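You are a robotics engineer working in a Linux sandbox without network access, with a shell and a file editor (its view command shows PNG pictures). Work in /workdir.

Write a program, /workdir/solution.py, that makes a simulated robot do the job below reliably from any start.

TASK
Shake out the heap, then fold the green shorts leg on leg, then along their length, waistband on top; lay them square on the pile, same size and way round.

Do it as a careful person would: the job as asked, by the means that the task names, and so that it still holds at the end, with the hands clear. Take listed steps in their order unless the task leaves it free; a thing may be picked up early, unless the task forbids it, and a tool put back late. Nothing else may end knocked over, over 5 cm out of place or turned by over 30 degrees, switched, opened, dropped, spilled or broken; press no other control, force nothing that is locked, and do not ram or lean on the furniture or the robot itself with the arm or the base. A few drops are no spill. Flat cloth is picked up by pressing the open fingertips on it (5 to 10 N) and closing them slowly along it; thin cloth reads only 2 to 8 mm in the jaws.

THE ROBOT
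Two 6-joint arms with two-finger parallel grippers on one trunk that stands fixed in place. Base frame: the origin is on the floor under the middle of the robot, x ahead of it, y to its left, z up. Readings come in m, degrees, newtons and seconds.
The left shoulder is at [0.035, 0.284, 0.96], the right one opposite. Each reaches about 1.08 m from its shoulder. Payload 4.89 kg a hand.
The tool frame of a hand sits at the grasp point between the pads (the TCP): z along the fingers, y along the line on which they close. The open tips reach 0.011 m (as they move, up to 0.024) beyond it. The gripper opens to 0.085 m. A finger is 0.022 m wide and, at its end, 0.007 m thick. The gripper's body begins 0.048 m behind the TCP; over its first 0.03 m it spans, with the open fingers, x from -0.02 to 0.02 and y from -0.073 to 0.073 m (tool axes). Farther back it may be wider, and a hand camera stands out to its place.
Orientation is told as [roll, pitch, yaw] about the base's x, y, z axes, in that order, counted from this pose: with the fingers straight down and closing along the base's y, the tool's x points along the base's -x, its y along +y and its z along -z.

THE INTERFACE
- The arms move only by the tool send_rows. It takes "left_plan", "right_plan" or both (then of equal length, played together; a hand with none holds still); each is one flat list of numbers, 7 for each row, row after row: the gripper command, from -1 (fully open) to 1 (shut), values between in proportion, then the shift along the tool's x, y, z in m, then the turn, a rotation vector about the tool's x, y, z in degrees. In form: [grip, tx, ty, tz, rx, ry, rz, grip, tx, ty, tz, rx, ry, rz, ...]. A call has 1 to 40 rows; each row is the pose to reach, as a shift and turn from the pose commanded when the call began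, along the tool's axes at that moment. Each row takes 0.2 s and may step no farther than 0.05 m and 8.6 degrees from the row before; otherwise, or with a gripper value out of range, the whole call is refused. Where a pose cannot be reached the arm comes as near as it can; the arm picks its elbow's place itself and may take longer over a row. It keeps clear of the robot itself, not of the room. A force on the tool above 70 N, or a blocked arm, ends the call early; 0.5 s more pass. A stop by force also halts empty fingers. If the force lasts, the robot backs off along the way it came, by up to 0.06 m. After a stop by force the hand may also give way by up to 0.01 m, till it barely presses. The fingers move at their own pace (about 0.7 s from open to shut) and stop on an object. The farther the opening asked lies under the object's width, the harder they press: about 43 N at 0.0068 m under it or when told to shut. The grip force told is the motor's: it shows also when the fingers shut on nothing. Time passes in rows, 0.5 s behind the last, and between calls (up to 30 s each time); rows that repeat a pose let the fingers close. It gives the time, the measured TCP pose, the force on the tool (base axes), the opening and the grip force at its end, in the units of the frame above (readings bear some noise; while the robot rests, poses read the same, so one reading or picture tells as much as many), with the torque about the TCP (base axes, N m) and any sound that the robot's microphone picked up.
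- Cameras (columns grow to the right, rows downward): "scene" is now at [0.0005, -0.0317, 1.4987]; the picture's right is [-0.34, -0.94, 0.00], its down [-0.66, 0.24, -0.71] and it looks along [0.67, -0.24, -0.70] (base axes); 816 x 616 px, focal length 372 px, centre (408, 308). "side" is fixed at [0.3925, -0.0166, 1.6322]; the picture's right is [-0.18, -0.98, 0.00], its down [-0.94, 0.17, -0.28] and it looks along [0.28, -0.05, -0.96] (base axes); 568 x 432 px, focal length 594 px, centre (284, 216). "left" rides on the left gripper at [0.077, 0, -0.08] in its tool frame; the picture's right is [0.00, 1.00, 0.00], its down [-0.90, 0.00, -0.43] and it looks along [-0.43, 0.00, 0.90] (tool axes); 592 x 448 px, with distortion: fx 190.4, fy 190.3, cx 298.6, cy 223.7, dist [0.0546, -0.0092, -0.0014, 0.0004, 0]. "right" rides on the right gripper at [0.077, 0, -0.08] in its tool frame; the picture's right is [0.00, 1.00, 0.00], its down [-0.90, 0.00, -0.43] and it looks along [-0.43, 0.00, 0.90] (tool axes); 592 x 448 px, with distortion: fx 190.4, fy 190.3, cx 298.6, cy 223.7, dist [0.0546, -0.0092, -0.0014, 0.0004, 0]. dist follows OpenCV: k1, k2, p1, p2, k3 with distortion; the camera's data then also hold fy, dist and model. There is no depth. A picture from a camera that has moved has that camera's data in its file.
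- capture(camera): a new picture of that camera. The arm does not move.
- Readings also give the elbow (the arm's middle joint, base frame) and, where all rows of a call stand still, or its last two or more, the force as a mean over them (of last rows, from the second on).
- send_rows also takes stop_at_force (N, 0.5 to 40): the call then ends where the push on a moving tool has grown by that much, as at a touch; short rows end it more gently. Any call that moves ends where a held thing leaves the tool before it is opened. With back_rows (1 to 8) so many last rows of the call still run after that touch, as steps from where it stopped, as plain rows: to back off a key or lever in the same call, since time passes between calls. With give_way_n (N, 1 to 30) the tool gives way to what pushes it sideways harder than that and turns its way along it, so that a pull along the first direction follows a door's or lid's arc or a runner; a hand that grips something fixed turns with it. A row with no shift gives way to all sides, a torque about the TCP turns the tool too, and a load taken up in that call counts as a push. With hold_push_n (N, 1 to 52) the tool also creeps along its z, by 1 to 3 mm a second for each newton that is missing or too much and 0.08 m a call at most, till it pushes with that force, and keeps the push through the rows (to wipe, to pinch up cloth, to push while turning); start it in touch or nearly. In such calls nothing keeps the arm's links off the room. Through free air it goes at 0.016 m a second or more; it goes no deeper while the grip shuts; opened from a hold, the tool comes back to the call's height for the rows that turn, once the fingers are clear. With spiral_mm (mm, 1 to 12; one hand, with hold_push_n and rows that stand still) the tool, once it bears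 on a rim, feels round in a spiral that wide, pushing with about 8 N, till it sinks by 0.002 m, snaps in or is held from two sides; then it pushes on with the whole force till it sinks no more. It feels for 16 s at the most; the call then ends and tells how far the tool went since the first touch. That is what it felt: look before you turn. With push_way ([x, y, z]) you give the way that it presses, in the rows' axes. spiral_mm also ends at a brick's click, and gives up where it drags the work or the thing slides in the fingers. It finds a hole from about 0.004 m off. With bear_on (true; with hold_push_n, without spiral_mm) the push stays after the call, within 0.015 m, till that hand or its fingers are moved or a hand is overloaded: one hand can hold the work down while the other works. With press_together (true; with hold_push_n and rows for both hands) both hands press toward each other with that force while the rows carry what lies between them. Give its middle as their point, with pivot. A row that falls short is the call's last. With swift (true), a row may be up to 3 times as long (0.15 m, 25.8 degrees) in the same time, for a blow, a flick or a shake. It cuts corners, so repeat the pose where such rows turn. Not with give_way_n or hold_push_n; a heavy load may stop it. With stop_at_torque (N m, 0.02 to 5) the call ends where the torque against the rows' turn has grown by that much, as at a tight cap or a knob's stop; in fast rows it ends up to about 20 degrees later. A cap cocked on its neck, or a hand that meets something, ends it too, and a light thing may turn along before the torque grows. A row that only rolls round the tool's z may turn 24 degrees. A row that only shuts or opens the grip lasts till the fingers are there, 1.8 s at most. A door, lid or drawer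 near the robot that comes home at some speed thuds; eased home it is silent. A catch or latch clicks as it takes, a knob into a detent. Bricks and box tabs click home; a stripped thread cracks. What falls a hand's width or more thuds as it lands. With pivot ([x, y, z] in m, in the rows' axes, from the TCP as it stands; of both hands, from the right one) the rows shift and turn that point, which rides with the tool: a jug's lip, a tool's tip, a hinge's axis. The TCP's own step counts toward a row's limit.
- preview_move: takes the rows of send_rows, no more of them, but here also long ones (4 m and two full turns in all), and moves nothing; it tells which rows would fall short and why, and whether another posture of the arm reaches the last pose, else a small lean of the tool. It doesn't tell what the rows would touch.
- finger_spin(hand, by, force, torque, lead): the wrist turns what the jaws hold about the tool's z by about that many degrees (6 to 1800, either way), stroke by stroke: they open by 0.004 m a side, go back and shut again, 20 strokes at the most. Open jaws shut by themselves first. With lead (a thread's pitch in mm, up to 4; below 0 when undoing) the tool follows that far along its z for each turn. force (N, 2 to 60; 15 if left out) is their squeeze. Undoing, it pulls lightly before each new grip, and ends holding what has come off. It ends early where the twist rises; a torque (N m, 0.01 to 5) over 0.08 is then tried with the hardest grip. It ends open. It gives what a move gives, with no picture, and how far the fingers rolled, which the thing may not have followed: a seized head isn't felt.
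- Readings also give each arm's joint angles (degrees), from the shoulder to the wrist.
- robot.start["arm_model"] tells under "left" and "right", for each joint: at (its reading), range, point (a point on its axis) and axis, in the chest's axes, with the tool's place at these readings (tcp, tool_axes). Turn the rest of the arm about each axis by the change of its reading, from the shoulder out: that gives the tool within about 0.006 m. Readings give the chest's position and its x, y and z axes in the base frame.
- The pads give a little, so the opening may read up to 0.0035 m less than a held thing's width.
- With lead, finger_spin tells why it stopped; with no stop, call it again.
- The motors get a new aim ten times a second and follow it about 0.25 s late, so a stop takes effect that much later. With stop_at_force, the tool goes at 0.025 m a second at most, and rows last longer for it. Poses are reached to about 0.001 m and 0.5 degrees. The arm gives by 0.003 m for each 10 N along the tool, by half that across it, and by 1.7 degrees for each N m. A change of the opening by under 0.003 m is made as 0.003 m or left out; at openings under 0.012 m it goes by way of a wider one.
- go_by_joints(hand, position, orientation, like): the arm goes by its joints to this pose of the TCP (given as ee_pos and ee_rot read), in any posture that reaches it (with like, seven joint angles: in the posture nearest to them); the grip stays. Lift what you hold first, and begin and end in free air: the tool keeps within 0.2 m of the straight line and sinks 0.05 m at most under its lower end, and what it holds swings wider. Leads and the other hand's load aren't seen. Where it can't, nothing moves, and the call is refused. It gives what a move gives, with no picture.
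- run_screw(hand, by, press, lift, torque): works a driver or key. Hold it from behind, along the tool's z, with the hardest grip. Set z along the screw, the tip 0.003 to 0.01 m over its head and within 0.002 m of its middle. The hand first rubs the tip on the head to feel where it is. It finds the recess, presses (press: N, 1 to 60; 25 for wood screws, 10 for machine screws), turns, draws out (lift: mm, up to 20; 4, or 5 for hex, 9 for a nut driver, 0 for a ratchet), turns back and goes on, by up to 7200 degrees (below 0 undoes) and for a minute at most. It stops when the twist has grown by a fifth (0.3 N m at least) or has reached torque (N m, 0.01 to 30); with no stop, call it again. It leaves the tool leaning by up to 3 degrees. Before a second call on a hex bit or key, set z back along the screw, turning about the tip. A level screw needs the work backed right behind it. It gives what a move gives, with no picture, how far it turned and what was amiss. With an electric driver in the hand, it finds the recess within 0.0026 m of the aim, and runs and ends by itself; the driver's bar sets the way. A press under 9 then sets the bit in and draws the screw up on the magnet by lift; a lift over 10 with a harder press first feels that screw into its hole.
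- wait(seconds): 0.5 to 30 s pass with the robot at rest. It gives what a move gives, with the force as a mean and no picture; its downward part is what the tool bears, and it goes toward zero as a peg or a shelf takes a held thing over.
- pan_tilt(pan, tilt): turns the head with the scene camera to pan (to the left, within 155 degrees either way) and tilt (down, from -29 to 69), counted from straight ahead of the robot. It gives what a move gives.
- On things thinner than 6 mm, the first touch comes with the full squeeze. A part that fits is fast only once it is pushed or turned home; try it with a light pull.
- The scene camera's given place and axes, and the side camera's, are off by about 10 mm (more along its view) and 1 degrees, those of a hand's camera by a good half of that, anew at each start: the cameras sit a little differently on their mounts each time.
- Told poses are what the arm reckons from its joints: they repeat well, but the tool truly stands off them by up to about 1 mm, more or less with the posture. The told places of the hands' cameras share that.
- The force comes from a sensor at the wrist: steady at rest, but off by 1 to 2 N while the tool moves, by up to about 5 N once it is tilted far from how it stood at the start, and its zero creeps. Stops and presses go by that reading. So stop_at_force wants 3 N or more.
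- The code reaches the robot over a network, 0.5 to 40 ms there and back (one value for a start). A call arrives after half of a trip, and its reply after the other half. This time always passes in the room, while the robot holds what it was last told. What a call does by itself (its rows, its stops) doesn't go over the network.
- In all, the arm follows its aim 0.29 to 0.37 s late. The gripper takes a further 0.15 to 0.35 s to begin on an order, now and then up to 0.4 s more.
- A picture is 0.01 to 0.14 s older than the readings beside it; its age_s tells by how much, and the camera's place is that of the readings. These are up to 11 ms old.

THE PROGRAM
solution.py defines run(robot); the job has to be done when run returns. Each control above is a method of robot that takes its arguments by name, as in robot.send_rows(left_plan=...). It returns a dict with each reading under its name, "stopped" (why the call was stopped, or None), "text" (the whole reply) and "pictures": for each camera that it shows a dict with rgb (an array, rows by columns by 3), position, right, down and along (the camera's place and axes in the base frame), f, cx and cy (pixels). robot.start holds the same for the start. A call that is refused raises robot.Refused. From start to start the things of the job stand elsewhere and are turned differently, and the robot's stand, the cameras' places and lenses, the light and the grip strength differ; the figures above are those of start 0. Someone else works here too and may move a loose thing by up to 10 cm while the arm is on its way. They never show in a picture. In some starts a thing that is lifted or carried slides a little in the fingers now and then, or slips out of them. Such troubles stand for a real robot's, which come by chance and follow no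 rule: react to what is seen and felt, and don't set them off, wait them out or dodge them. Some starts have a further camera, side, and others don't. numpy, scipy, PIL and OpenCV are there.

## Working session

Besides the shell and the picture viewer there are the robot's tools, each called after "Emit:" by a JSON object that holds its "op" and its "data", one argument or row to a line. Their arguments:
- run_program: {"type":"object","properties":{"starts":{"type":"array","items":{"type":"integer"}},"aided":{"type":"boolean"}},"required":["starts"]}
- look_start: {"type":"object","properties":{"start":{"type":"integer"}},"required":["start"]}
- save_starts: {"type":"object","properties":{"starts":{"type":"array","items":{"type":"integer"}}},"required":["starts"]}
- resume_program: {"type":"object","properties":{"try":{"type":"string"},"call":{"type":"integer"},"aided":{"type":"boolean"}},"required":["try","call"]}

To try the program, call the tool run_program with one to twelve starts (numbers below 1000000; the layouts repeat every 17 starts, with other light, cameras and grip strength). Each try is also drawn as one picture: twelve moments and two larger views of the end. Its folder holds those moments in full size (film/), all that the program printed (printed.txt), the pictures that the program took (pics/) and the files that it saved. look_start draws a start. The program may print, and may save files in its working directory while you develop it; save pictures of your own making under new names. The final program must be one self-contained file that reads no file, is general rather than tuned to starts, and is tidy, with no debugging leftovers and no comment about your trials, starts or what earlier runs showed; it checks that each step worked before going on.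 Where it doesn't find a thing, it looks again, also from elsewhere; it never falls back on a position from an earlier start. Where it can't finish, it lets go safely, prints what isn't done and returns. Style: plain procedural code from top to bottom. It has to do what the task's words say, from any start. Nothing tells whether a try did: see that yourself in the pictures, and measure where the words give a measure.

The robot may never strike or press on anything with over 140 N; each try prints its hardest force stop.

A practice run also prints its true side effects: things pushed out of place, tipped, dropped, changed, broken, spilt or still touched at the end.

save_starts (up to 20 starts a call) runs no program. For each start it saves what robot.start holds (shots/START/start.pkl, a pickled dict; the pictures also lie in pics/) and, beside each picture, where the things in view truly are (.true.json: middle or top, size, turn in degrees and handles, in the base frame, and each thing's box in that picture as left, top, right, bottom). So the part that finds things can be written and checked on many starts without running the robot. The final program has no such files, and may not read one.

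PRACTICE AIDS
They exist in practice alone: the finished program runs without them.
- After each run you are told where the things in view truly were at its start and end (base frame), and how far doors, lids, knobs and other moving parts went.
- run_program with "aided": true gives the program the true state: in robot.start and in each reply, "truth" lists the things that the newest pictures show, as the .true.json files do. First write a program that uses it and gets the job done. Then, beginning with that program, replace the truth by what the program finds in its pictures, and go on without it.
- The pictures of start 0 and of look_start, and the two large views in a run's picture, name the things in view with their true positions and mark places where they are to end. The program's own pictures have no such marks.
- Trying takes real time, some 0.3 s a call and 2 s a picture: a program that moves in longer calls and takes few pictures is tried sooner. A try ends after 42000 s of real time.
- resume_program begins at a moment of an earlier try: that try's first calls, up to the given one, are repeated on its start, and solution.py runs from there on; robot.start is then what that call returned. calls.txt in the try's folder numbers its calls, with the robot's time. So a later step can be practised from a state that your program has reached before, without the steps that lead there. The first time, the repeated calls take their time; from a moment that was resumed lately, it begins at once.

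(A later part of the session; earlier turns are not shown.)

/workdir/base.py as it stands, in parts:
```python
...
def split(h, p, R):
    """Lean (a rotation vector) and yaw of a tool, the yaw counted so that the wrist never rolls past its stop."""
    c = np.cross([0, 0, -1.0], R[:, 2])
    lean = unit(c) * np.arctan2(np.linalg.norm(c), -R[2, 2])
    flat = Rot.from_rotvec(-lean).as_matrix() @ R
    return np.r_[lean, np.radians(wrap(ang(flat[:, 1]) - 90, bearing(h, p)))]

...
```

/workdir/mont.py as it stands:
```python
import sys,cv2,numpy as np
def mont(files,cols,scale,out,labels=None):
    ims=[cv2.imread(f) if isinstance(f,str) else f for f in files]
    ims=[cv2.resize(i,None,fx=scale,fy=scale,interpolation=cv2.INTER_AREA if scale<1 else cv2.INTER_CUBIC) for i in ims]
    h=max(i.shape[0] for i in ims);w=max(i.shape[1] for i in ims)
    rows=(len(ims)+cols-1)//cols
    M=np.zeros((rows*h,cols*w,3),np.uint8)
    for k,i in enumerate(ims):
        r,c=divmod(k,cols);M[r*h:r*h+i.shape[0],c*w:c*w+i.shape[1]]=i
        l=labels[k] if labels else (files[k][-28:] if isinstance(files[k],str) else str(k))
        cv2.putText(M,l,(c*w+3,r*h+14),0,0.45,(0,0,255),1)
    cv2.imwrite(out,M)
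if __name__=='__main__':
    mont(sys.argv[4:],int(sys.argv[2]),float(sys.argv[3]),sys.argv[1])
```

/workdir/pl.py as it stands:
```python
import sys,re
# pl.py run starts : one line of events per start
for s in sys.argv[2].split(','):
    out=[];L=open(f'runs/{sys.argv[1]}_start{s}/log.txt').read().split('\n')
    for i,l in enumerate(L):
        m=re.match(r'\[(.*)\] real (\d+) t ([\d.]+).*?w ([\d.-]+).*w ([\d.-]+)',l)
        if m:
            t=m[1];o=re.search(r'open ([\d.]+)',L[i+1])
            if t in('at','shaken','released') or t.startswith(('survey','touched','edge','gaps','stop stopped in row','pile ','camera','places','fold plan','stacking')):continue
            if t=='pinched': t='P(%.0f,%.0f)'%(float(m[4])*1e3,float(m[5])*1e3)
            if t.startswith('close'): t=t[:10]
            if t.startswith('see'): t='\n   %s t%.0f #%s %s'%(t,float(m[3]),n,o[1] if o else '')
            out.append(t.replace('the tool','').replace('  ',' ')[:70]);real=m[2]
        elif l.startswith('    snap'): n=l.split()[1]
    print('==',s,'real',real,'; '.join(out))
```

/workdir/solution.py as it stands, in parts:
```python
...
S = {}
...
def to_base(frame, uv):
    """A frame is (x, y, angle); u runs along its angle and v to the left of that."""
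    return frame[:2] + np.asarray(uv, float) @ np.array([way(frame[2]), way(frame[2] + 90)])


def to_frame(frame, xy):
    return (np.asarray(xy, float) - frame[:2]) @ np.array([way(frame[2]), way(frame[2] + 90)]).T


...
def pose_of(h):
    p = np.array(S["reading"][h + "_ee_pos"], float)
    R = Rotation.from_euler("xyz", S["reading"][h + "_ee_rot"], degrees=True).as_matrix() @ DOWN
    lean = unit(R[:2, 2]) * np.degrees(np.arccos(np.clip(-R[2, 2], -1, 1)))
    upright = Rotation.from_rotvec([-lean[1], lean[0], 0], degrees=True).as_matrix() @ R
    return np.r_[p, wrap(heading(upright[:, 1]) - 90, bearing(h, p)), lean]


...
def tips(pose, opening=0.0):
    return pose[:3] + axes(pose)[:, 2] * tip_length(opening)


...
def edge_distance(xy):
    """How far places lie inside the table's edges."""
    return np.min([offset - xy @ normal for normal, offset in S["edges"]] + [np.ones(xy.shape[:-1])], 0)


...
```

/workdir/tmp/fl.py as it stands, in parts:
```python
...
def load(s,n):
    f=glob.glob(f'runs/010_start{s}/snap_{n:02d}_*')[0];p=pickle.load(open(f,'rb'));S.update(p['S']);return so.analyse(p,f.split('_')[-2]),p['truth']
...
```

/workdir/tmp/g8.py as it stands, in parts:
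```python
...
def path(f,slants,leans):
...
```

```bash
cd /workdir && python pl.py 018 58; ls runs/018_start58/; python hc.py 016,017,018 | awk '{print}' | cut -c1-110
```

```text
== 58 real 6214 layout 7 variant [-70, -100, -30]; pushed [-0.045 0.143]; 
  see heap t50 #8 0.19; P(8,85); hang 0.580; P(6,5); hang 0.610; P(4,4); stretched 0.549 2.1; spread; far -0.04; 
  see spread t125 #16 0.55; waist 0.96 error [0.003 0.005]; corners [[0.007, 0.002], [0.006, 0.001]]; P(4,6); stretched 0.310 0.9; laid -70; stretched 0.315 0.3; laid -100; stretched 0.314 1.5; laid -30; smoothed; 
  see flat 0.194 [[0.027, 0.2], [0.038, 0.293]] t192 #24 0.82; stroked left; 
  see flat 0.219 [[0.031, 0.286], [0.034, 0.289]] t204 #25 0.92; corners [[0.015, -0.001], [0.01, 0.004]]; P(5,3); folded; 
  see half [0.184 0.253 0.255] [-0.475 -0.302] [0.01 0.003] 0.111 t23; pushed [-0.03 -0.239]; 
  see half [0.181 0.251 0.257] [-0.476 -0.299] [0.006 0.003] 0.111 t2; sides [-0.228 -0.029] edge -0.253 lower -0.251; P(8,9); stretched 0.209 2.5; pack up; on pile; 
  see stacked [-0.001 -0.305] [ 0.283 -0.007] t282 #36 0.29; pushed [0.084 0.077]; end offset [ 0.009 -0.012]
calls.txt
film
film.png
log.txt
pics
printed.txt
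snap_01_left_layout.pkl
snap_02_right_layout.pkl
snap_03_scene_layout.pkl
snap_04_left_touched.pkl
snap_05_left_pile.pkl
snap_06_left_places.pkl
snap_07_left_pushed.pkl
snap_08_left_pile.pkl
snap_09_scene_shaken.pkl
snap_10_right_hang.pkl
snap_11_scene_shaken.pkl
snap_12_left_hang.pkl
snap_13_scene_shaken.pkl
snap_14_scene_spread.pkl
snap_15_scene_far.pkl
snap_16_left_released.pkl
snap_17_left_released.pkl
snap_18_scene_shaken.pkl
snap_19_scene_shaken.pkl
snap_20_scene_shaken.pkl
snap_21_scene_shaken.pkl
snap_22_scene_shaken.pkl
snap_23_scene_shaken.pkl
snap_24_left_released.pkl
snap_25_left_stroked.pkl
snap_26_scene_pinched.pkl
snap_27_left_released.pkl
snap_28_scene_released.pkl
snap_29_left_see.pkl
snap_30_left_pushed.pkl
snap_31_left_stacking.pkl
snap_32_scene_stacking.pkl
snap_33_scene_stretched.pkl
snap_34_scene_pack.pkl
snap_35_left_released.pkl
snap_36_scene_released.pkl
snap_37_left_see.pkl
snap_38_left_pushed.pkl
solution.py
HH 0#12 span 0.56 area 0.160 cen -0.056 low -0.070 D 0.41 true 0.38 W(l,r) 0.38 0.34 sag 0.07
HH 1#13 span 0.57 area 0.168 cen +0.006 low +0.008 D 0.41 true 0.41 W(l,r) 0.41 0.40 sag 0.10
HH 10#16 span 0.57 area 0.212 cen -0.067 low -0.065 D 0.46 true 0.41 W(l,r) 0.41 0.41 sag 0.11
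HH 12#15 span 0.58 area 0.184 cen -0.035 low -0.037 D 0.48 true 0.41 W(l,r) 0.39 0.41 sag 0.12
HH 13#12 span 0.57 area 0.160 cen +0.001 low +0.002 D 0.51 true 0.41 W(l,r) 0.41 0.41 sag 0.11
HH 14#13 span 0.57 area 0.148 cen +0.035 low +0.041 D 0.37 true 0.36 W(l,r) 0.19 0.36 sag 0.06
HH 16#13 span 0.57 area 0.108 cen +0.061 low +0.064 D 0.32 true 0.34 W(l,r) 0.13 0.34 sag 0.06
HH 3#13 span 0.53 area 0.131 cen -0.049 low -0.056 D 0.38 true 0.38 W(l,r) 0.38 0.29 sag 0.07
HH 36#16 span 0.57 area 0.156 cen -0.014 low -0.021 D 0.40 true 0.37 W(l,r) 0.37 0.28 sag 0.04
HH 37#13 span 0.57 area 0.159 cen +0.001 low +0.003 D 0.46 true 0.41 W(l,r) 0.40 0.41 sag 0.12
HH 39#13 span 0.56 area 0.155 cen +0.019 low +0.021 D 0.38 true 0.38 W(l,r) 0.35 0.38 sag 0.04
HH 4#12 span 0.52 area 0.153 cen -0.040 low -0.050 D 0.36 true 0.35 W(l,r) 0.34 0.35 sag 0.04
HH 40#12 span 0.57 area 0.151 cen -0.014 low -0.018 D 0.42 true 0.42 W(l,r) 0.42 0.42 sag 0.12
HH 40#21 span 0.35 area 0.075 cen +0.033 low +0.054 D 0.35 true 0.30 W(l,r) 0.04 0.30 sag 0.00
HH 42#12 span 0.57 area 0.168 cen +0.032 low +0.038 D 0.41 true 0.39 W(l,r) 0.31 0.39 sag 0.09
HH 45#20 span 0.57 area 0.165 cen -0.002 low -0.003 D 0.48 true 0.42 W(l,r) 0.42 0.42 sag 0.10
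HH 46#12 span 0.56 area 0.157 cen -0.029 low -0.025 D 0.36 true 0.31 W(l,r) 0.12 0.31 sag 0.00
HH 47#20 span 0.57 area 0.166 cen +0.026 low +0.027 D 0.42 true 0.41 W(l,r) 0.38 0.41 sag 0.11
HH 48#13 span 0.51 area 0.133 cen +0.070 low +0.088 D 0.38 true 0.36 W(l,r) 0.29 0.36 sag 0.03
HH 49#13 span 0.57 area 0.163 cen +0.033 low +0.039 D 0.42 true 0.40 W(l,r) 0.38 0.40 sag 0.07
HH 5#16 span 0.57 area 0.169 cen -0.017 low -0.021 D 0.48 true 0.43 W(l,r) 0.39 0.43 sag 0.13
HH 50#16 span 0.57 area 0.168 cen +0.012 low +0.021 D 0.45 true 0.43 W(l,r) 0.41 0.43 sag 0.14
HH 51#12 span 0.57 area 0.138 cen +0.050 low +0.053 D 0.36 true 0.37 W(l,r) 0.21 0.37 sag 0.07
HH 52#24 span 0.57 area 0.162 cen +0.013 low +0.012 D 0.44 true 0.42 W(l,r) 0.42 0.42 sag 0.14
HH 53#17 span 0.57 area 0.189 cen +0.004 low +0.011 D 0.51 true 0.44 W(l,r) 0.43 0.44 sag 0.13
HH 54#13 span 0.50 area 0.098 cen -0.032 low -0.039 D 0.24 true 0.27 W(l,r) 0.19 0.27 sag 0.00
HH 57#12 span 0.57 area 0.156 cen +0.072 low +0.078 D 0.38 true 0.39 W(l,r) 0.31 0.39 sag 0.07
HH 58#13 span 0.55 area 0.139 cen -0.044 low -0.061 D 0.38 true 0.38 W(l,r) 0.38 0.35 sag 0.06
HH 60#14 span 0.45 area 0.082 cen -0.015 low -0.022 D 0.21 true 0.20 W(l,r) 0.06 0.20 sag 0.02
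HH 61#15 span 0.51 area 0.110 cen +0.031 low +0.039 D 0.29 true 0.31 W(l,r) 0.08 0.31 sag 0.00
HH 61#23 span 0.57 area 0.082 cen +0.032 low +0.028 D 0.22 true 0.09 W(l,r) 0.09 0.02 sag 0.02
HH 61#27 span 0.49 area 0.120 cen -0.069 low -0.085 D 0.40 true 0.26 W(l,r) 0.02 0.26 sag 0.03
HH 63#17 span 0.45 area 0.159 cen -0.070 low -0.067 D 0.45 true 0.38 W(l,r) 0.33 0.38 sag 0.07
HH 65#17 span 0.55 area 0.158 cen +0.005 low +0.004 D 0.46 true 0.38 W(l,r) 0.36 0.38 sag 0.09
HH 65#25 span 0.57 area 0.158 cen -0.009 low -0.019 D 0.44 true 0.38 W(l,r) 0.38 0.36 sag 0.08
HH 67#13 span 0.57 area 0.148 cen +0.043 low +0.046 D 0.44 true 0.38 W(l,r) 0.21 0.38 sag 0.12
HH 7#16 span 0.57 area 0.171 cen +0.034 low +0.043 D 0.45 true 0.40 W(l,r) 0.38 0.40 sag 0.10
HW 12#12 span 0.57 area 0.135 cen -0.057 low -0.077 D 0.42 true 0.42 W(l,r) 0.25 0.02 sag 0.07
HW 2#14 span 0.57 area 0.116 cen -0.050 low -0.068 D 0.39 true 0.37 W(l,r) 0.25 -0.02 sag 0.03
HW 43#14 span 0.45 area 0.109 cen -0.039 low -0.060 D 0.32 true 0.32 W(l,r) 0.28 0.04 sag 0.00
HW 43#17 span 0.37 area 0.073 cen -0.069 low -0.099 D 0.34 true 0.32 W(l,r) 0.32 -0.01 sag 0.00
HW 45#17 span 0.57 area 0.125 cen -0.062 low -0.084 D 0.39 true 0.38 W(l,r) 0.25 -0.02 sag 0.04
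HW 46#15 span 0.34 area 0.123 cen -0.087 low -0.122 D 0.46 true 0.39 W(l,r) 0.11 0.01 sag 0.00
HW 46#18 span 0.36 area 0.169 cen -0.111 low -0.137 D 0.62 true 0.56 W(l,r) 0.01 0.32 sag 0.00
HW 46#21 span 0.55 area 0.163 cen -0.079 low -0.091 D 0.38 true 0.35 W(l,r) 0.35 0.21 sag 0.02
HW 5#13 span 0.57 area 0.149 cen -0.066 low -0.099 D 0.42 true 0.38 W(l,r) 0.25 0.04 sag 0.03
HW 50#19 span 0.55 area 0.116 cen -0.075 low -0.097 D 0.41 true 0.35 W(l,r) 0.26 0.00 sag 0.03
HW 50#22 span 0.35 area 0.110 cen -0.085 low -0.113 D 0.56 true 0.55 W(l,r) -0.01 0.33 sag 0.00
HW 51#16 span 0.32 area 0.098 cen -0.040 low -0.080 D 0.43 true 0.38 W(l,r) 0.15 -0.03 sag 0.00
HW 52#14 span 0.51 area 0.091 cen -0.084 low -0.125 D 0.29 true 0.31 W(l,r) 0.18 0.01 sag 0.04
HW 53#13 span 0.51 area 0.083 cen -0.060 low -0.105 D 0.25 true 0.27 W(l,r) 0.19 0.00 sag 0.03
HW 54#17 span 0.43 area 0.122 cen -0.060 low -0.083 D 0.44 true 0.43 W(l,r) 0.12 -0.02 sag 0.00
HW 54#21 span 0.39 area 0.150 cen -0.058 low -0.067 D 0.59 true 0.56 W(l,r) -0.02 0.32 sag 0.00
HW 54#25 span 0.57 area 0.102 cen -0.032 low -0.062 D 0.42 true 0.35 W(l,r) 0.23 -0.02 sag 0.00
HW 60#18 span 0.35 area 0.133 cen -0.043 low -0.076 D 0.48 true 0.44 W(l,r) 0.07 -0.02 sag 0.03
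HW 60#22 span 0.41 area 0.167 cen -0.057 low -0.076 D 0.63 true 0.55 W(l,r) -0.01 0.32 sag 0.00
HW 60#26 span 0.57 area 0.117 cen -0.018 low -0.054 D 0.46 true 0.38 W(l,r) 0.24 -0.03 sag 0.04
HW 61#19 span 0.39 area 0.144 cen -0.017 low -0.055 D 0.52 true 0.47 W(l,r) 0.05 -0.01 sag 0.00
HW 63#13 span 0.56 area 0.147 cen -0.056 low -0.076 D 0.42 true 0.36 W(l,r) 0.26 -0.02 sag 0.04
HW 63#21 span 0.39 area 0.087 cen -0.101 low -0.121 D 0.58 true 0.40 W(l,r) 0.12 0.17 sag 0.04
HW 65#13 span 0.52 area 0.139 cen -0.071 low -0.100 D 0.39 true 0.36 W(l,r) 0.22 -0.01 sag 0.02
HW 67#17 span 0.44 area 0.159 cen -0.039 low -0.066 D 0.53 true 0.45 W(l,r) 0.14 -0.01 sag 0.03
HW 7#13 span 0.57 area 0.135 cen -0.029 low -0.044 D 0.47 true 0.40 W(l,r) 0.27 -0.03 sag 0.07
WH 10#13 span 0.57 area 0.142 cen +0.048 low +0.079 D 0.42 true 0.39 W(l,r) -0.01 0.24 sag 0.04
WH 36#13 span 0.45 area 0.124 cen +0.011 low +0.031 D 0.42 true 0.42 W(l,r) -0.01 0.18 sag 0.00
WH 40#15 span 0.45 area 0.167 cen +0.054 low +0.087 D 0.55 true 0.51 W(l,r) 0.27 0.07 sag 0.00
WH 40#18 span 0.43 area 0.099 cen +0.000 low +0.005 D 0.38 true 0.37 W(l,r) 0.03 0.20 sag 0.02
WH 43#23 span 0.45 area 0.105 cen +0.004 low +0.015 D 0.29 true 0.27 W(l,r) 0.06 0.27 sag 0.00
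WH 50#13 span 0.57 area 0.105 cen +0.054 low +0.069 D 0.42 true 0.43 W(l,r) -0.02 0.28 sag 0.11
WH 55#12 span 0.51 area 0.131 cen +0.024 low +0.044 D 0.43 true 0.42 W(l,r) -0.01 0.22 sag 0.02
WH 55#16 span 0.42 area 0.126 cen +0.061 low +0.107 D 0.45 true 0.58 W(l,r) 0.32 -0.02 sag 0.00
WH 55#20 span 0.54 area 0.124 cen -0.021 low +0.013 D 0.48 true 0.37 W(l,r) -0.01 0.22 sag 0.00
WH 55#24 span 0.35 area 0.090 cen -0.030 low -0.035 D 0.54 true 0.50 W(l,r) -0.02 0.23 sag 0.03
WH 65#21 span 0.39 area 0.155 cen +0.029 low +0.033 D 0.56 true 0.53 W(l,r) 0.31 0.01 sag 0.00
WW 43#20 span 0.22 area 0.079 cen -0.038 low -0.058 D 0.51 true 0.45 W(l,r) 0.03 -0.02 sag 0.00
```

```bash
cd /workdir && python tv.py 3 480 018 58:24,25,27,31,35p
```

```text
(no output)
```

View /workdir/tmp/a.png

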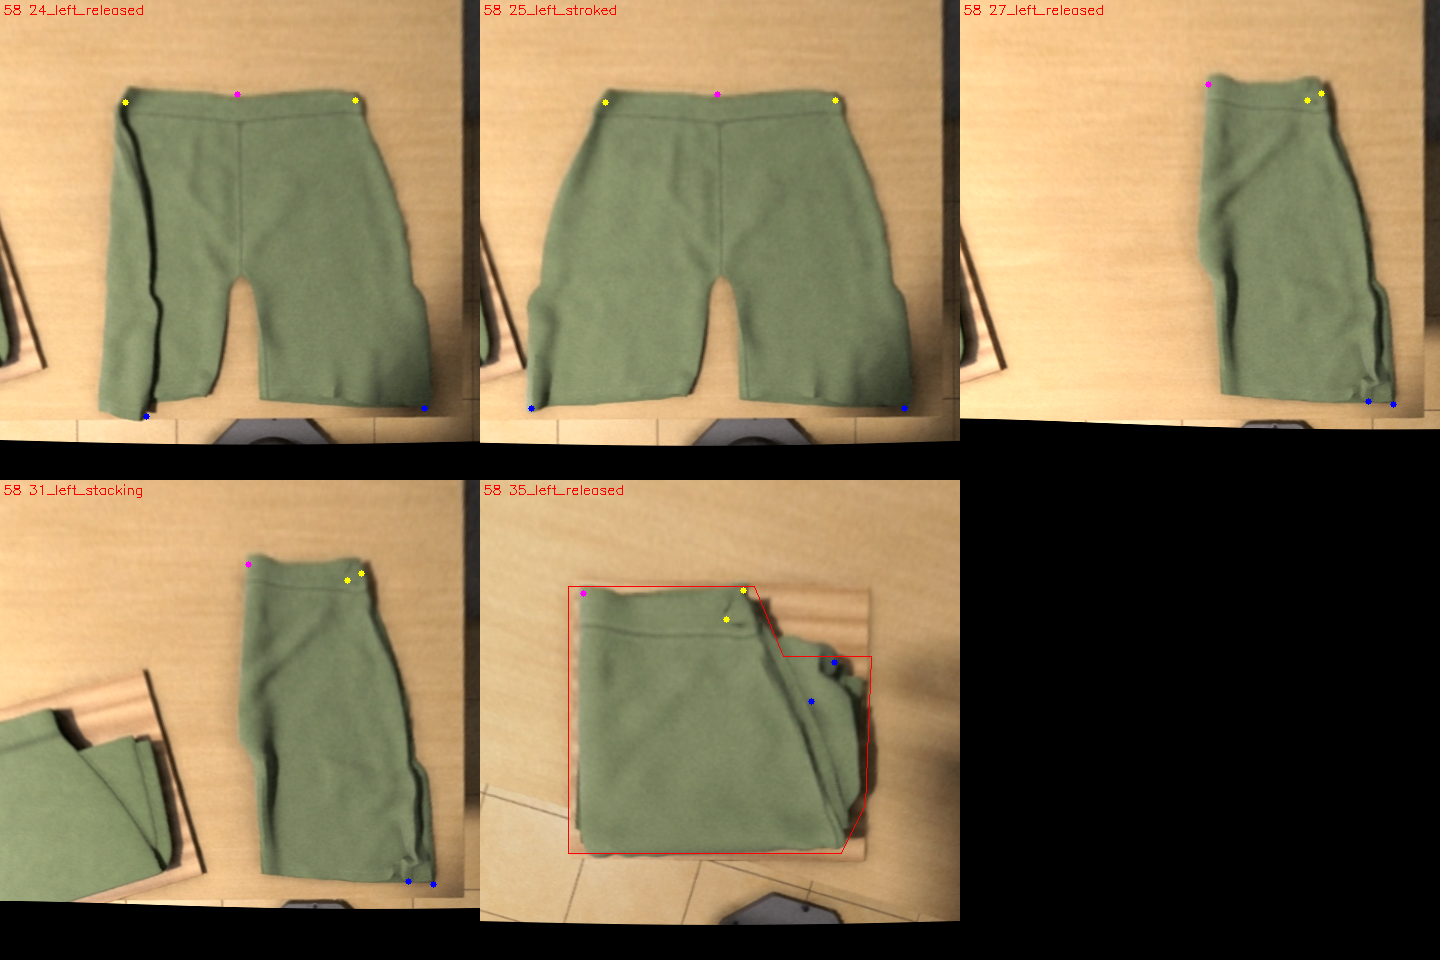

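```bash
cd /workdir && cp -r src tmp/src018 && grep -n -A16 "^def lay_flat" tmp/src017/c_fold.py; grep -n -A14 "^def spread" tmp/src016/c_fold.py; cat mock3.py | head -120; for s in 0,1,3,4,5,7,10,12,13,2,14,16; do python pl.py 016 $s; done | cut -c1-260
```

```text
314:def lay_flat(corners):
315-    """Takes the waistband by both corners, shakes the shorts and lays them out, the legs toward the robot."""
316-    frame, yaws = S["flat"], mirrored(-45)
317-    angle = heading(corners["left"] - corners["right"]) - 90
318-    inward = {h: angle - 130 * SIDE[h] for h in HANDS}
319-    pinch({h: pinch_pose(h, corners[h] + 0.03 * way(inward[h]), inward[h], angle + yaws[h], 0.044) for h in HANDS}, 0.044)
320-    yaws = mirrored(-40)
321-    go(*carry(frame, -0.4, 0.6, yaws))
322-    span = stretch(2 * WAIST - 0.018)
323-    shake(HANDS, 0.12, 2)
324-    take("scene")  #dev
325-    go(*[pair(frame, u, span, height, yaws, lean) for u, height, lean in
326-         ((-0.52, 0.46, 0), (-0.26, 0.23, -10), (-0.07, 0.06, -10), (-0.025, 0.02, 0), (-0.025, 0.004, 0))])
327-    if "u" in S["variant"]:  #dev
328-        smooth_out({h: frame[2] + 50 * SIDE[h] for h in HANDS})
329-    release({h: [0, 0, 0.03] for h in HANDS}, 0.055 if "u" not in S["variant"] else 0.044)
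330-
196:def spread(yaws):
197-    """Shakes the shorts between the hands and lays them down, their lowest part far away; returns where that lies."""
198-    frame = S["flat"]
199-    go(*carry(frame, -0.25, 0.58, yaws))
200-    span = stretch(S["span"])
201-    shake(HANDS, 0.08, 1)
202-    take("scene")  #dev
203-    go(pair(frame, -0.02, span, 0.44, yaws, 20), pair(frame, -0.34, span, 0.2, yaws, 15), pair(frame, -0.45, span - 0.02, 0.1, yaws, 15))
204-    log("spread")  #dev
205-    ring = shorts_in(take("scene"), S["work"])
206-    if ring is None:
207-        return np.array([-0.1, 0])
208-    uv = to_frame(frame, ring)
209-    excess = np.clip(uv[:, 0].max() + 0.01, 0, 0.15)
210-    if excess > 0.02:
"""Kinematic stand-in with drawn pictures: checks crashes, row limits, reach, arm gap."""
import sys,copy,pickle,glob,importlib,io,os,collections
import numpy as np,cv2
from scipy.spatial.transform import Rotation as Rot
sys.path.insert(0,'/workdir')
import solution as so
from solution import S,to_base,way
RUN={0:'006_start0',1:'006_start1',2:'006_start2',3:'006_start3',4:'006_start4',5:'006_start5',6:'006_start6',7:'006_start7',8:'006_start8',9:'006_start9',10:'007_start27',11:'006_start11',12:'007_start29',13:'007_start30',14:'007_start31',15:'006_start15',16:'007_start33'}
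FLAT=np.array([[0,.195],[0,-.195],[.275,-.277],[.46,-.29],[.475,-.02],[.27,0],[.475,.02],[.46,.29],[.275,.277]])*[-1,1]
HEAP=np.array([[-.13,0],[-.02,-.13],[.11,-.08],[.06,.12],[-.05,.07]])
u,v=np.meshgrid(np.arange(592),np.arange(448))
RAYS=cv2.undistortPoints(np.stack([u,v],-1).reshape(-1,1,2).astype(np.float32),np.array([[190.4,0,298.6],[0,190.3,223.7],[0,0,1]]),np.array([0.0546,-0.0092,-0.0014,0.0004,0])).reshape(448,592,2)
np.set_printoptions(precision=2,suppress=True)
class Mock:
    class Refused(Exception): pass
    def __init__(s,i):
        s.start=pickle.load(open(f'/workdir/shots/{i}/start.pkl','rb'))
        s.r=copy.deepcopy(s.start); s.r['pictures']={};s.calls=0;s.stage='survey';s.bad=collections.defaultdict(float)
        s.real=[pickle.load(open(glob.glob(f'/workdir/runs/{RUN[i]}/snap_0%d_*'%k)[0],'rb')) for k in (1,2,3)]
        s.lean=collections.defaultdict(float);s.shape=None;s.seam=None
    def send_rows(s,left_plan=None,right_plan=None,swift=False,**kw):
        s.calls+=1;s.r['stopped']=None
        for h,pl in (('left',left_plan),('right',right_plan)):
            if pl is None: continue
            a=np.reshape(pl,(-1,7));assert 1<=len(a)<=40
            p0=np.array(s.r[h+'_ee_pos']);R0=Rot.from_euler('xyz',s.r[h+'_ee_rot'],degrees=True).as_matrix()@so.DOWN;lp,lR=p0,R0
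            for row in a:
                assert -1<=row[0]<=1
                p=p0+R0@row[1:4];R=R0@Rot.from_rotvec(row[4:],degrees=True).as_matrix();k=3 if swift else 1
                assert np.linalg.norm(p-lp)<=0.05*k and np.degrees(Rot.from_matrix(lR.T@R).magnitude())<=8.6*k,(s.stage,np.linalg.norm(p-lp))
                lp,lR=p,R
                if 'stop_at_force' in kw and p[2]<.752: p[2]=.751;s.r['stopped']='force'
                s.r[h+'_ee_pos']=list(p.round(4));s.r[h+'_ee_rot']=list(Rot.from_matrix(R@so.DOWN).as_euler('xyz',degrees=True).round(1))
                old=S['reading'];S['reading']=s.r;ps=so.pose_of(h);room=so.posture(h,ps)[0];S['reading']=old
                if room<-.004 and room<s.bad.get((s.stage,h),(0,))[0]: s.bad[s.stage,h]=(round(float(room),3),ps.round(2).tolist())
                if s.r['stopped']: break
            s.r[h+'_gripper_width']=max((1-row[0])/2*0.085,0.004)
            s.lean[s.stage,h]=max(s.lean[s.stage,h],np.hypot(*ps[4:]))
        s.r['time']+=len(a)*0.2+0.5
        return copy.deepcopy(s.r)
    def pan_tilt(s,pan,tilt): return copy.deepcopy(s.r)
    def capture(s,camera):
        if s.real: return {'pictures':{camera:s.real.pop(0)}}
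        if camera=='scene':
            p=dict(s.start['pictures']['left']);p.update(position=np.array([0,0,1.5]),right=np.array([0,-1.,0]),down=np.array([-.707,0,-.707]),along=np.array([.707,0,-.707]))
        else:
            R=Rot.from_euler('xyz',s.r[camera+'_ee_rot'],degrees=True).as_matrix()@so.DOWN
            p=dict(s.start['pictures'][camera]);p.update(position=np.array(s.r[camera+'_ee_pos'])+R@[.077,0,-.08],right=R@[0,1,0],down=R@[-.9026,0,-.4305],along=R@[-.4305,0,.9026])
        d=p['along']+RAYS[...,:1]*p['right']+RAYS[...,1:]*p['down'];d[...,2]=np.minimum(d[...,2],-1e-3)
        im=np.zeros((448,592,3),np.float32)+[200,170,118]
        for poly,z,seam in ((s.shape,.746,s.seam),(to_base(s.pile,so.PACK),.78,None)):
            if poly is None: continue
            xy=p['position'][:2]+d[...,:2]*((z-p['position'][2])/d[...,2:])
            m=np.zeros((2000,2000),np.float32);px=lambda q:((q+[0,1])*1000).round().astype(np.int32)
            cv2.fillPoly(m,[px(poly)],1);k=np.ones_like(m)
            if seam is not None: cv2.line(k,*map(tuple,px(seam).tolist()),.85,3)
            q=((xy+[0,1])*1000).astype(np.float32)
            a=cv2.remap(m,q[...,0],q[...,1],1)[...,None];im=im*(1-a)+a*np.array([70,115,80])*cv2.remap(k,q[...,0],q[...,1],1)[...,None]
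        p['rgb']=im.astype(np.uint8)
        return {'pictures':{camera:p}}
COL={'spread':(200,200,200),'lay_flat':(0,160,0),'fold_leg_on_leg':(255,0,0)};IMS=[]
HALF=FLAT[[1,2,3,4,5]];HALF=np.vstack([HALF,[0,0]])
def trial(i,variant,seed=0,verbose=False):
    importlib.reload(so);global S;S=so.S
    m=Mock(i);rng=np.random.default_rng(seed+100*i);last={'n':0};times=collections.Counter();shapes=[];piles=[];gaps=collections.defaultdict(lambda:1)
    def log(t):
        if verbose or t.startswith(('trouble','gaps','short','stacking')): print("   ",m.stage," ".join(t.split())[:330])
        if t.startswith('pushed'):
            m.pile=m.pile+np.r_[np.array(t[8:-1].split(),float),0];piles.append(m.pile.copy())
    so.log=log;so.keep=lambda *a:None;so.dev_begin=lambda:S.update(abort=0,variant=variant);so.dev_waist=lambda e,r:e;so.dev_corners=lambda c:0
    so.hanging_length=lambda h:0.6
    ft=so.find_things
    def find_things(*a):
        m.pile,heap=ft(*a);m.shape=heap+HEAP;return m.pile.copy(),heap
    so.find_things=find_things
    bp=so.best_place
    def best_place(*a):
        f,c=bp(*a)
        if m.stage=='take_lowest_point': m.shape=to_base(f,[[-.03,0],[.1,-.07],[.25,-.05],[.25,.05],[.1,.07]]);m.seam=None
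        return f,c
    so.best_place=best_place
    rt=so.route
    def route(*a):
        rows=rt(*a)
        if rows: gaps[m.stage]=min(gaps[m.stage],*[so.arm_gap(r) for r in rows])
        return rows
    so.route=route
    def wrap(name,after,before=None):
        fn=getattr(so,name)
        def w(*a):
            if before: before()
            old=m.stage;m.stage=name;t=m.r['time'];r=fn(*a);m.stage=old;times[name]+=round(m.r['time']-t)
            after(r)
            if name in COL: shapes.append((COL[name],m.shape))
            return r
        setattr(so,name,w)
    def spread():
        last['n']+=1;f=S['flat']
        if last['n']<3:
            side=rng.choice([-1,1]);m.shape=to_base(f,[[-.02,side*.1],[-.2,side*.24],[-.4,side*.2],[-.4,-side*.2],[-.25,-side*.15]]);m.seam=None;return
        f=np.r_[to_base(f,[rng.uniform(-.08,-.01),rng.uniform(-.03,.03)]),f[2]+rng.uniform(-12,12)]
        m.shape=to_base(f,[[0,.19],[0,-.19],[-.25,-.23],[-.33,0],[-.25,.23]]);m.seam=to_base(f,[[-.034,.2],[-.034,-.2]])
    def flat(_,k=.29): f=S['flat'];m.shape=to_base(f,np.c_[FLAT[:,0],np.clip(FLAT[:,1],-k,k)]);m.seam=to_base(f,[[-.034,.2],[-.034,-.2]])
    def half(_): m.shape=to_base(S['flat'],HALF);m.seam=None
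    def gone(_): m.shape=None
    def none(r): pass
    for n,a in (('survey',none),('open_up',none),('take_lowest_point',none),('lay_flat',lambda _:flat(_,.22)),('stroke_outward',flat),('fold_leg_on_leg',half),('slide_pile',none),('bring_pile_near',none),('fold_onto_pile',gone)): wrap(n,a)
    wrap('spread',none,spread)
    m.stage='look'
    inj=os.environ.get('INJ')
    if inj:
        name,k=inj.split(':');fn0=getattr(so,name);cnt=[0]
        so.dev_begin=lambda:S.update(abort=1e9,variant=variant)
        def bad(*a,**kw):
            r=fn0(*a,**kw);cnt[0]+=1
            if cnt[0]==int(k): raise so.Trouble('injected')
            return r
        setattr(so,name,bad)
        def down(_): m.shape=S['shorts']+HEAP;m.seam=None;last['n']=0
        wrap('let_go',down)
== 0 real 6806 layout 0 variant t; 
  see heap t29 #7 0.19; P(7,85); hang 0.675; P(6,5); hang 0.625; P(3,5); stretched 0.561 2.0; spread; 
  see spread t106 #14 0.62; waist 0.98 error [0.016 0.01 ]; corners [[0.0, 0.01], [0.004, -0.001]]; P(5,6); stretched 0.325 1.8; 
  see flat 0.217 t147 #17 0.9; corners [[0.013, 0.0], [0.007, 0.01]]; P(4,5); folded; 
  see half [0.933 0.087 6.298] [0.196 0.265 0.29 ] 0.116 t171 #22 0.5; pushed [ 0.006 -0.18 ]; 
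  see half [0.934 0.083 5.559] [0.195 0.267 0.292] 0.117 t192 #26 0.5; P(7,8); stretched 0.221 0.7; pack up; over pile; on pile; 
  see stacked [-0.005 -0.309] [0.292 0.12 ] t224 #32 0.39; pushed [-0.008 0.183]; 
  see stacked [-0.002 -0.306] [0.3  0.117] t238 #34 0.39; end
== 1 real 6770 layout 1 variant ngy; pushed [0.039 0.145]; 
  see heap t40 #8 0.19; P(6,85); hang 0.565; P(5,4); hang 0.630; P(4,4); stretched 0.569 1.2; spread; 
  see spread t110 #15 0.71; waist 0.98 error [0.004 0.003]; corners [[0.002, 0.001], [-0.0, 0.004]]; P(5,3); stretched 0.317 1.2; 
  see flat 0.211 t147 #18 0.92; corners [[-0.001, -0.002], [-0.01, 0.008]]; P(6,3); folded; 
  see half [0.942 0.146 3.225] [0.152 0.232 0.279] 0.092 t173 #23 0.4; pushed [-0.06 -0.223]; 
  see half [0.942 0.145 2.947] [0.153 0.232 0.278] 0.093 t192 #27 0.4; P(8,8); stretched 0.168 0.9; pack up; over pile; on pile; 
  see stacked [-0.003 -0.302] [0.287 0.017] t219 #33 0.28; pushed [0.022 0.083]; 
  see stacked [-0.046 -0.3 ] [0.286 0.359] t230 #35 0.28; end
== 3 real 7385 layout 3 variant trg; pushed [-0.036 0.197]; 
  see heap t43 #8 0.19; P(5,85); hang 0.680; P(5,6); hang 0.560; P(3,4); stretched 0.529 1.8; spread; 
  see spread t119 #15 0.67; waist 0.99 error [0.013 0.002]; corners [[0.002, 0.005], [0.0, -0.0]]; P(6,4); stretched 0.319 1.7; 
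  see flat 0.195 t157 #18 0.82; corners [[-0.002, -0.007], [-0.009, 0.002]]; P(7,4); stretched 0.296 1.2; 
  see flat 0.199 t188 #20 0.83; corners [[-0.001, -0.007], [-0.006, 0.005]]; P(7,6); folded; 
  see half [0.966 0.067 0.  ] [0.185 0.262 0.293] 0.115 t212 #25 0.49; pushed [-0.001 -0.227]; 
  see half [0.966 0.067 0.  ] [0.188 0.263 0.294] 0.117 t232 #29 0.49; P(9,11); stretched 0.210 2.2; pack up; over pile; on pile; 
  see stacked [-0.016 -0.308] [0.275 0.01 ] t260 #35 0.31; pushed [0.038 0.026]; 
  see stacked [-0.018 -0.305] [0.273 0.011] t268 #37 0.31; end
== 4 real 6882 layout 4 variant tn; 
  see heap t32 #7 0.19; P(8,85); hang 0.500; P(6,6); hang 0.590; P(7,4); stretched 0.521 2.9; spread; 
  see spread t102 #14 0.58; waist 0.94 error [0.008 0.008]; corners [[0.005, 0.0], [0.002, 0.001]]; P(4,4); stretched 0.334 0.2; 
  see flat 0.201 t142 #17 0.83; corners [[-0.003, -0.002], [0.0, -0.008]]; P(6,4); folded; 
  see half [ 0.844 0.134 19.19 ] [0.174 0.237 0.257] 0.103 t167 #22 0; pushed [ 0.149 -0.063]; 
  see half [ 0.843 0.135 19.776] [0.174 0.237 0.258] 0.103 t186 #26 0; P(6,5); stretched 0.188 0.8; pack up; over pile; on pile; 
  see stacked [-0.009 -0.305] [0.291 0.035] t217 #32 0.29; pushed [-0.154 0.059]; 
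  see stacked [-0.006 -0.298] [0.289 0.044] t233 #34 0.29; end
== 5 real 6217 layout 5 variant vg; 
  see heap t31 #7 0.19; P(10,85); hang 0.675; P(4,10); hang 0.550; P(2,8); stretched 0.570 2.3; spread; 
  see spread t108 #15 0.49; no waist; P(2,7); stretched 0.569 0.0; spread; 
  see spread t136 #18 0.66; waist 0.98 error [0.01 0.003]; corners [[0.003, 0.007], [-0.002, 0.005]]; P(7,0); P(7,4); stretched 0.325 -1.6; trouble the left hand has no cloth
== 7 real 7407 layout 7 variant tgy; pushed [-0.06  0.191]; 
  see heap t43 #8 0.19; P(8,85); hang 0.590; P(6,6); hang 0.605; P(7,3); stretched 0.568 1.7; spread; 
  see spread t126 #15 0.43; no waist; P(4,3); stretched 0.570 1.6; spread; 
  see spread t154 #18 0.64; waist 1.00 error [0.003 0.002]; corners [[0.0, -0.001], [0.002, 0.002]]; P(5,4); stretched 0.318 0.7; 
  see flat 0.210 t194 #21 0.89; corners [[-0.006, -0.006], [0.006, 0.013]]; P(5,4); folded; 
  see half [ 0.969 0.098 -1.591] [0.17 0.238 0.261] 0.103 t218 #26 0.; pushed [-0.017 -0.28 ]; 
  see half [ 0.967 0.098 -1.296] [0.17 0.237 0.262] 0.102 t240 #30 0.; P(8,7); stretched 0.181 1.3; pack up; over pile; on pile; 
  see stacked [-0.011 -0.308] [0.274 0.017] t270 #36 0.28; pushed [0.086 0.074]; 
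  see stacked [-0.016 -0.302] [0.272 0.026] t280 #38 0.28; end
== 10 real 7629 layout 10 variant tvr; pushed [-0.018 0.098]; 
  see heap t45 #8 0.19; P(85,9); hang 0.300; P(5,7); hang 0.615; P(4,7); stretched 0.569 2.0; spread; 
  see spread t122 #15 0.53; no waist; P(4,3); stretched 0.570 0.8; spread; 
  see spread t151 #18 0.68; waist 0.95 error [0.019 0.015]; corners [[-0.003, 0.013], [-0.002, -0.0]]; P(6,3); stretched 0.321 1.0; 
  see flat 0.214 t190 #21 0.9; corners [[-0.001, 0.004], [-0.005, 0.006]]; P(8,4); folded; 
  see half [ 0.802 -0.054 18.726] [0.163 0.249 0.271] 0.103 t215 #26 ; pushed [ 0.042 -0.238]; 
  see half [ 0.804 -0.055 18.41 ] [0.165 0.249 0.272] 0.103 t235 #30 ; P(4,8); stretched 0.203 1.0; pack up; over pile; on pile; 
  see stacked [ 0.001 -0.307] [0.307 0.006] t264 #36 0.3; pushed [-0.025 0.143]; 
  see stacked [ 0.001 -0.307] [0.308 0.009] t276 #38 0.3; end
== 12 real 6745 layout 12 variant ry; 
  see heap t30 #7 0.18; P(85,8); hang 0.630; P(2,6); hang 0.625; P(2,8); stretched 0.570 0.8; spread; 
  see spread t101 #14 0.6; no waist; P(2,6); stretched 0.582 0.0; spread; 
  see spread t129 #17 0.68; waist 1.00 error [0.005 0.01 ]; corners [[-0.004, 0.003], [0.007, -0.004]]; P(4,7); stretched 0.314 1.8; 
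  see flat 0.224 t167 #20 0.93; corners [[0.011, 0.007], [0.004, 0.002]]; P(5,4); folded; 
  see half [9.0100e-01 1.0000e-02 2.1045e+01] [0.172 0.257 0.275] 0.1; pushed [-0.092 -0.087]; short 2 time: 214.7 left_ee_pos: [0.9807, 0.2476, 0.7984] left_ee_rot:; trouble stopped in row 1 (left hand): the force on passed its limit at
== 13 real 5832 layout 13 variant tvn; 
  see heap t30 #7 0.19; P(7,85); hang 0.610; P(6,6); hang 0.680; P(4,3); stretched 0.570 1.5; spread; 
  see spread t109 #14 0.71; waist 0.98 error [0.012 0.007]; corners [[0.001, 0.001], [-0.002, 0.0]]; P(5,4); stretched 0.300 2.1; 
  see flat 0.210 t144 #17 0.89; corners [[-0.004, 0.0], [-0.008, 0.007]]; P(5,4); folded; 
  see half [ 0.766 0.331 14.312] [0.166 0.237 0.24 ] 0.097 t166 #22 0; pushed [ 0.1  -0.381]; 
  see half [ 0.759 0.184 -1.863] [0.118 0.215 0.138] 0.076 t191 #27 0; trouble the legs do not lie on each other
== 2 real 4697 layout 2 variant tvy; pushed [0.026 0.198]; 
  see heap t43 #8 0.19; P(6,85); hang 0.670; P(5,6); hang 0.585; P(4,6); stretched 0.567 2.8; spread; 
  see spread t126 #16 0.1; trouble the spread shorts are not seen
== 14 real 4414 layout 14 variant tng; pushed [-0.021 0.148]; 
  see heap t42 #8 0.19; P(7,85); hang 0.605; P(6,5); hang 0.660; P(4,3); stretched 0.570 1.9; spread; 
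  see spread t117 #15 0.11; trouble the spread shorts are not seen
== 16 real 4306 layout 16 variant g; pushed [0.021 0.149]; 
  see heap t42 #8 0.19; P(8,85); hang 0.575; P(6,4); hang 0.670; P(6,3); stretched 0.569 1.4; spread; 
  see spread t114 #15 0.1; trouble the spread shorts are not seen
```

```bash
cd /workdir && cat > e5.py <<'E'
import sys,glob,pickle,numpy as np
sys.path.insert(0,'/workdir')
import solution as so
np.set_printoptions(precision=2,suppress=True,linewidth=200)
for run in ('016','017','018'):
  for d in sorted(glob.glob(f'runs/{run}_start*')):
    fs=sorted(glob.glob(d+'/snap_*_scene_spread.pkl'))
    if not fs: continue
    p=pickle.load(open(fs[0],'rb'));so.S.update(p['S']);so.S['reading']=p['reading']
    f=so.S['flat'];s=int(d.split('start')[1])
    c=so.to_frame(f,np.array(p['truth']['own_corners'])[:,:2])
    print(run,s,'L',s%17,f,'edge',so.edge_distance(so.to_base(f,[[-.45,.28],[-.45,0],[-.45,-.28]])),'far',so.edge_distance(so.to_base(f,[[0,.28],[0,0],[0,-.28]])),'hands',np.array([so.to_frame(f,so.tips(so.pose_of(h))[:2])[0] for h in so.HANDS]),'u',c[:,0])
E
python e5.py; python pl.py 016 2,14,16 >/dev/null; grep -A2 -E "^\[(spread|released)" runs/016_start14/log.txt | cut -c1-260
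```

```text
016 0 L 0 [0.91 0.09 5.  ] edge [0.05 0.07 0.05] far [0.28 0.26 0.08] hands [-0.45 -0.45] u [-0.44 -0.4  -0.21 -0.1 ]
016 1 L 1 [0.96 0.16 0.  ] edge [0.04 0.04 0.04] far [0.26 0.26 0.05] hands [-0.45 -0.45] u [-0.46 -0.48 -0.06 -0.09]
016 10 L 10 [ 0.77 -0.02 25.  ] edge [0.06 0.18 0.02] far [0.33 0.21 0.09] hands [-0.45 -0.45] u [-0.13 -0.44 -0.23 -0.45]
016 12 L 12 [ 0.86  0.02 25.  ] edge [-0.03  0.07 -0.03] far [0.13 0.38 0.12] hands [-0.45 -0.45] u [-0.05 -0.44 -0.34 -0.46]
016 13 L 13 [ 0.78  0.33 10.  ] edge [0.04 0.09 0.  ] far [0.28 0.24 0.08] hands [-0.45 -0.45] u [-0.44 -0.45 -0.07 -0.1 ]
016 14 L 14 [0.99 0.15 0.  ] edge [-0.01 -0.01 -0.01] far [0.31 0.31 0.05] hands [-0.45 -0.45] u [-0.41 -0.48 -0.19 -0.33]
016 16 L 16 [0.99 0.16 0.  ] edge [-0.03 -0.03 -0.03] far [0.37 0.32 0.04] hands [-0.45 -0.45] u [-0.44 -0.46 -0.23 -0.36]
016 2 L 2 [0.96 0.08 0.  ] edge [-0. -0. -0.] far [0.31 0.31 0.12] hands [-0.45 -0.45] u [-0.45 -0.18 -0.47 -0.27]
016 3 L 3 [0.94 0.08 0.  ] edge [0.03 0.03 0.03] far [0.28 0.28 0.1 ] hands [-0.45 -0.45] u [-0.46 -0.43 -0.21 -0.1 ]
016 4 L 4 [ 0.83  0.13 20.  ] edge [0.05 0.15 0.03] far [0.31 0.21 0.12] hands [-0.45 -0.45] u [-0.46 -0.42 -0.18 -0.21]
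016 5 L 5 [0.92 0.06 0.  ] edge [0.01 0.01 0.01] far [0.31 0.29 0.01] hands [-0.45 -0.45] u [-0.47 -0.14 -0.44 -0.24]
016 7 L 7 [0.94 0.12 0.  ] edge [0.04 0.04 0.04] far [0.26 0.26 0.05] hands [-0.45 -0.45] u [-0.45 -0.14 -0.46 -0.26]
017 36 L 2 [0.96 0.08 0.  ] edge [-0. -0. -0.] far [0.36 0.36 0.12] hands [-0.35 -0.35] u [-0.02 -0.33 -0.22 -0.33]
017 37 L 3 [0.94 0.11 5.  ] edge [0.02 0.05 0.07] far [0.26 0.23 0.15] hands [-0.35 -0.35] u [-0.35 -0.37 -0.04  0.  ]
017 39 L 5 [0.95 0.11 0.  ] edge [0.04 0.04 0.04] far [0.28 0.28 0.05] hands [-0.35 -0.35] u [-0.32 -0.37 -0.03 -0.13]
017 40 L 6 [ 0.95  0.06 -5.  ] edge [0.06 0.03 0.01] far [0.26 0.28 0.  ] hands [-0.35 -0.35] u [-0.34 -0.35 -0.05 -0.04]
017 42 L 8 [0.91 0.03 5.  ] edge [-0.01  0.01  0.03] far [0.31 0.29 0.07] hands [-0.35 -0.35] u [-0.33 -0.36 -0.02 -0.13]
017 43 L 9 [0.94 0.07 0.  ] edge [0.02 0.02 0.02] far [0.36 0.35 0.07] hands [-0.35 -0.35] u [-0.38 -0.19 -0.38 -0.13]
017 45 L 11 [ 0.85  0.17 25.  ] edge [ 0.02  0.14 -0.01] far [0.36 0.24 0.12] hands [-0.35 -0.35] u [-0.34 -0.11 -0.36 -0.2 ]
017 46 L 12 [ 0.86  0.01 25.  ] edge [-0.02  0.06 -0.04] far [0.13 0.36 0.1 ] hands [-0.35 -0.35] u [-0.34 -0.36 -0.18 -0.31]
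017 47 L 13 [0.85 0.26 0.  ] edge [0.17 0.17 0.  ] far [0.18 0.18 0.  ] hands [-0.35 -0.35] u [-0.35 -0.34 -0.03  0.01]
017 48 L 14 [0.99 0.15 0.  ] edge [-0.01 -0.01 -0.01] far [0.22 0.22 0.03] hands [-0.35 -0.35] u [-0.22 -0.37 -0.06 -0.25]
017 49 L 15 [0.9  0.19 5.  ] edge [0.11 0.14 0.03] far [0.2  0.17 0.07] hands [-0.35 -0.35] u [-0.32 -0.35  0.   -0.04]
017 50 L 16 [0.99 0.14 0.  ] edge [-0.02 -0.02 -0.02] far [0.34 0.31 0.03] hands [-0.35 -0.35] u [-0.03 -0.35 -0.2  -0.35]
018 51 L 0 [0.92 0.1  5.  ] edge [0.05 0.07 0.04] far [0.28 0.26 0.07] hands [-0.32 -0.32] u [-0.31 -0.33 -0.15 -0.23]
018 52 L 1 [0.95 0.16 0.  ] edge [0.04 0.04 0.04] far [0.3  0.3  0.05] hands [-0.32 -0.32] u [-0.31 -0.16 -0.26 -0.27]
018 53 L 2 [0.96 0.08 0.  ] edge [-0. -0. -0.] far [0.35 0.35 0.13] hands [-0.32 -0.32] u [-0.32 -0.19 -0.3  -0.29]
018 54 L 3 [0.94 0.08 0.  ] edge [0.02 0.02 0.02] far [0.32 0.32 0.13] hands [-0.32 -0.32] u [-0.32 -0.33 -0.23 -0.29]
018 55 L 4 [ 0.83  0.12 20.  ] edge [0.06 0.15 0.02] far [0.3  0.2  0.11] hands [-0.32 -0.32] u [-0.08 -0.29 -0.22 -0.3 ]
018 57 L 6 [ 0.95  0.06 -5.  ] edge [0.06 0.04 0.01] far [ 0.25  0.26 -0.01] hands [-0.32 -0.32] u [-0.32 -0.34 -0.07 -0.21]
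018 58 L 7 [0.94 0.11 0.  ] edge [0.02 0.02 0.02] far [0.3  0.3  0.04] hands [-0.32 -0.32] u [-0.31 -0.3  -0.2  -0.08]
018 60 L 9 [0.94 0.07 0.  ] edge [0.03 0.03 0.03] far [0.27 0.27 0.06] hands [-0.32 -0.32] u [-0.32 -0.27 -0.25 -0.27]
018 61 L 10 [ 0.77 -0.01 25.  ] edge [0.52 0.26 0.01] far [0.33 0.21 0.09] hands [-0.32 -0.32] u [-0.31 -0.35 -0.34 -0.18]
018 63 L 12 [ 0.85  0.01 25.  ] edge [-0.02  0.07 -0.03] far [0.13 0.38 0.11] hands [-0.32 -0.32] u [-0.31 -0.26 -0.34 -0.25]
018 65 L 14 [0.99 0.14 0.  ] edge [-0.01 -0.01 -0.01] far [0.3  0.3  0.03] hands [-0.32 -0.32] u [-0.19 -0.32 -0.41 -0.32]
018 67 L 16 [0.99 0.14 0.  ] edge [-0.02 -0.02 -0.02] far [0.28 0.28 0.03] hands [-0.32 -0.32] u [-0.32 -0.35 -0.13 -0.3 ]
[spread] real 4249 t 110.7 | l [0.533, 0.425, 0.868, 69.773, 14.883, 0.006] f [-0.1, -0.4, -0.4] w 0.0045 | r [0.534, -0.126, 0.867, -70.002, 15.236, -0.476] f [0.0, 1.6, -0.6] w 0.0019
    H [[0.581, 0.451, 0.783], [0.509, -0.093, 0.844]] W [[0.802, 0.164, 0.748], [0.663, 0.477, 0.759]] neck [0.731, 0.311, 0.746] open 0.5 top 0.866 corners [[0.492, -0.078, 0.788], [0.541, -0.127, 0.842], [0.664, 0.48, 0.75], [0.539, 0.46, 0.832]]
    snap 14 scene
[released] real 4352 t 114.0 | l [0.533, 0.455, 1.028, 69.852, 15.104, 0.054] f [-0.3, 0.3, 0.0] w 0.0851 | r [0.534, -0.126, 0.866, -70.002, 15.236, -0.476] f [-0.4, 0.5, -2.8] w 0.0019
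    H [[0.533, -0.286, 0.176], [0.536, -0.098, 0.832]] W [[0.532, -0.191, 0.396], [0.518, -0.32, 0.222]] neck [0.562, -0.259, 0.305] open 0.12 top 0.859 corners [[0.412, -0.223, 0.338], [0.493, -0.328, 0.249], [0.598, -0.189, 0.351], [0.48, -0.089, 0.581]]
    snap 15 left
```

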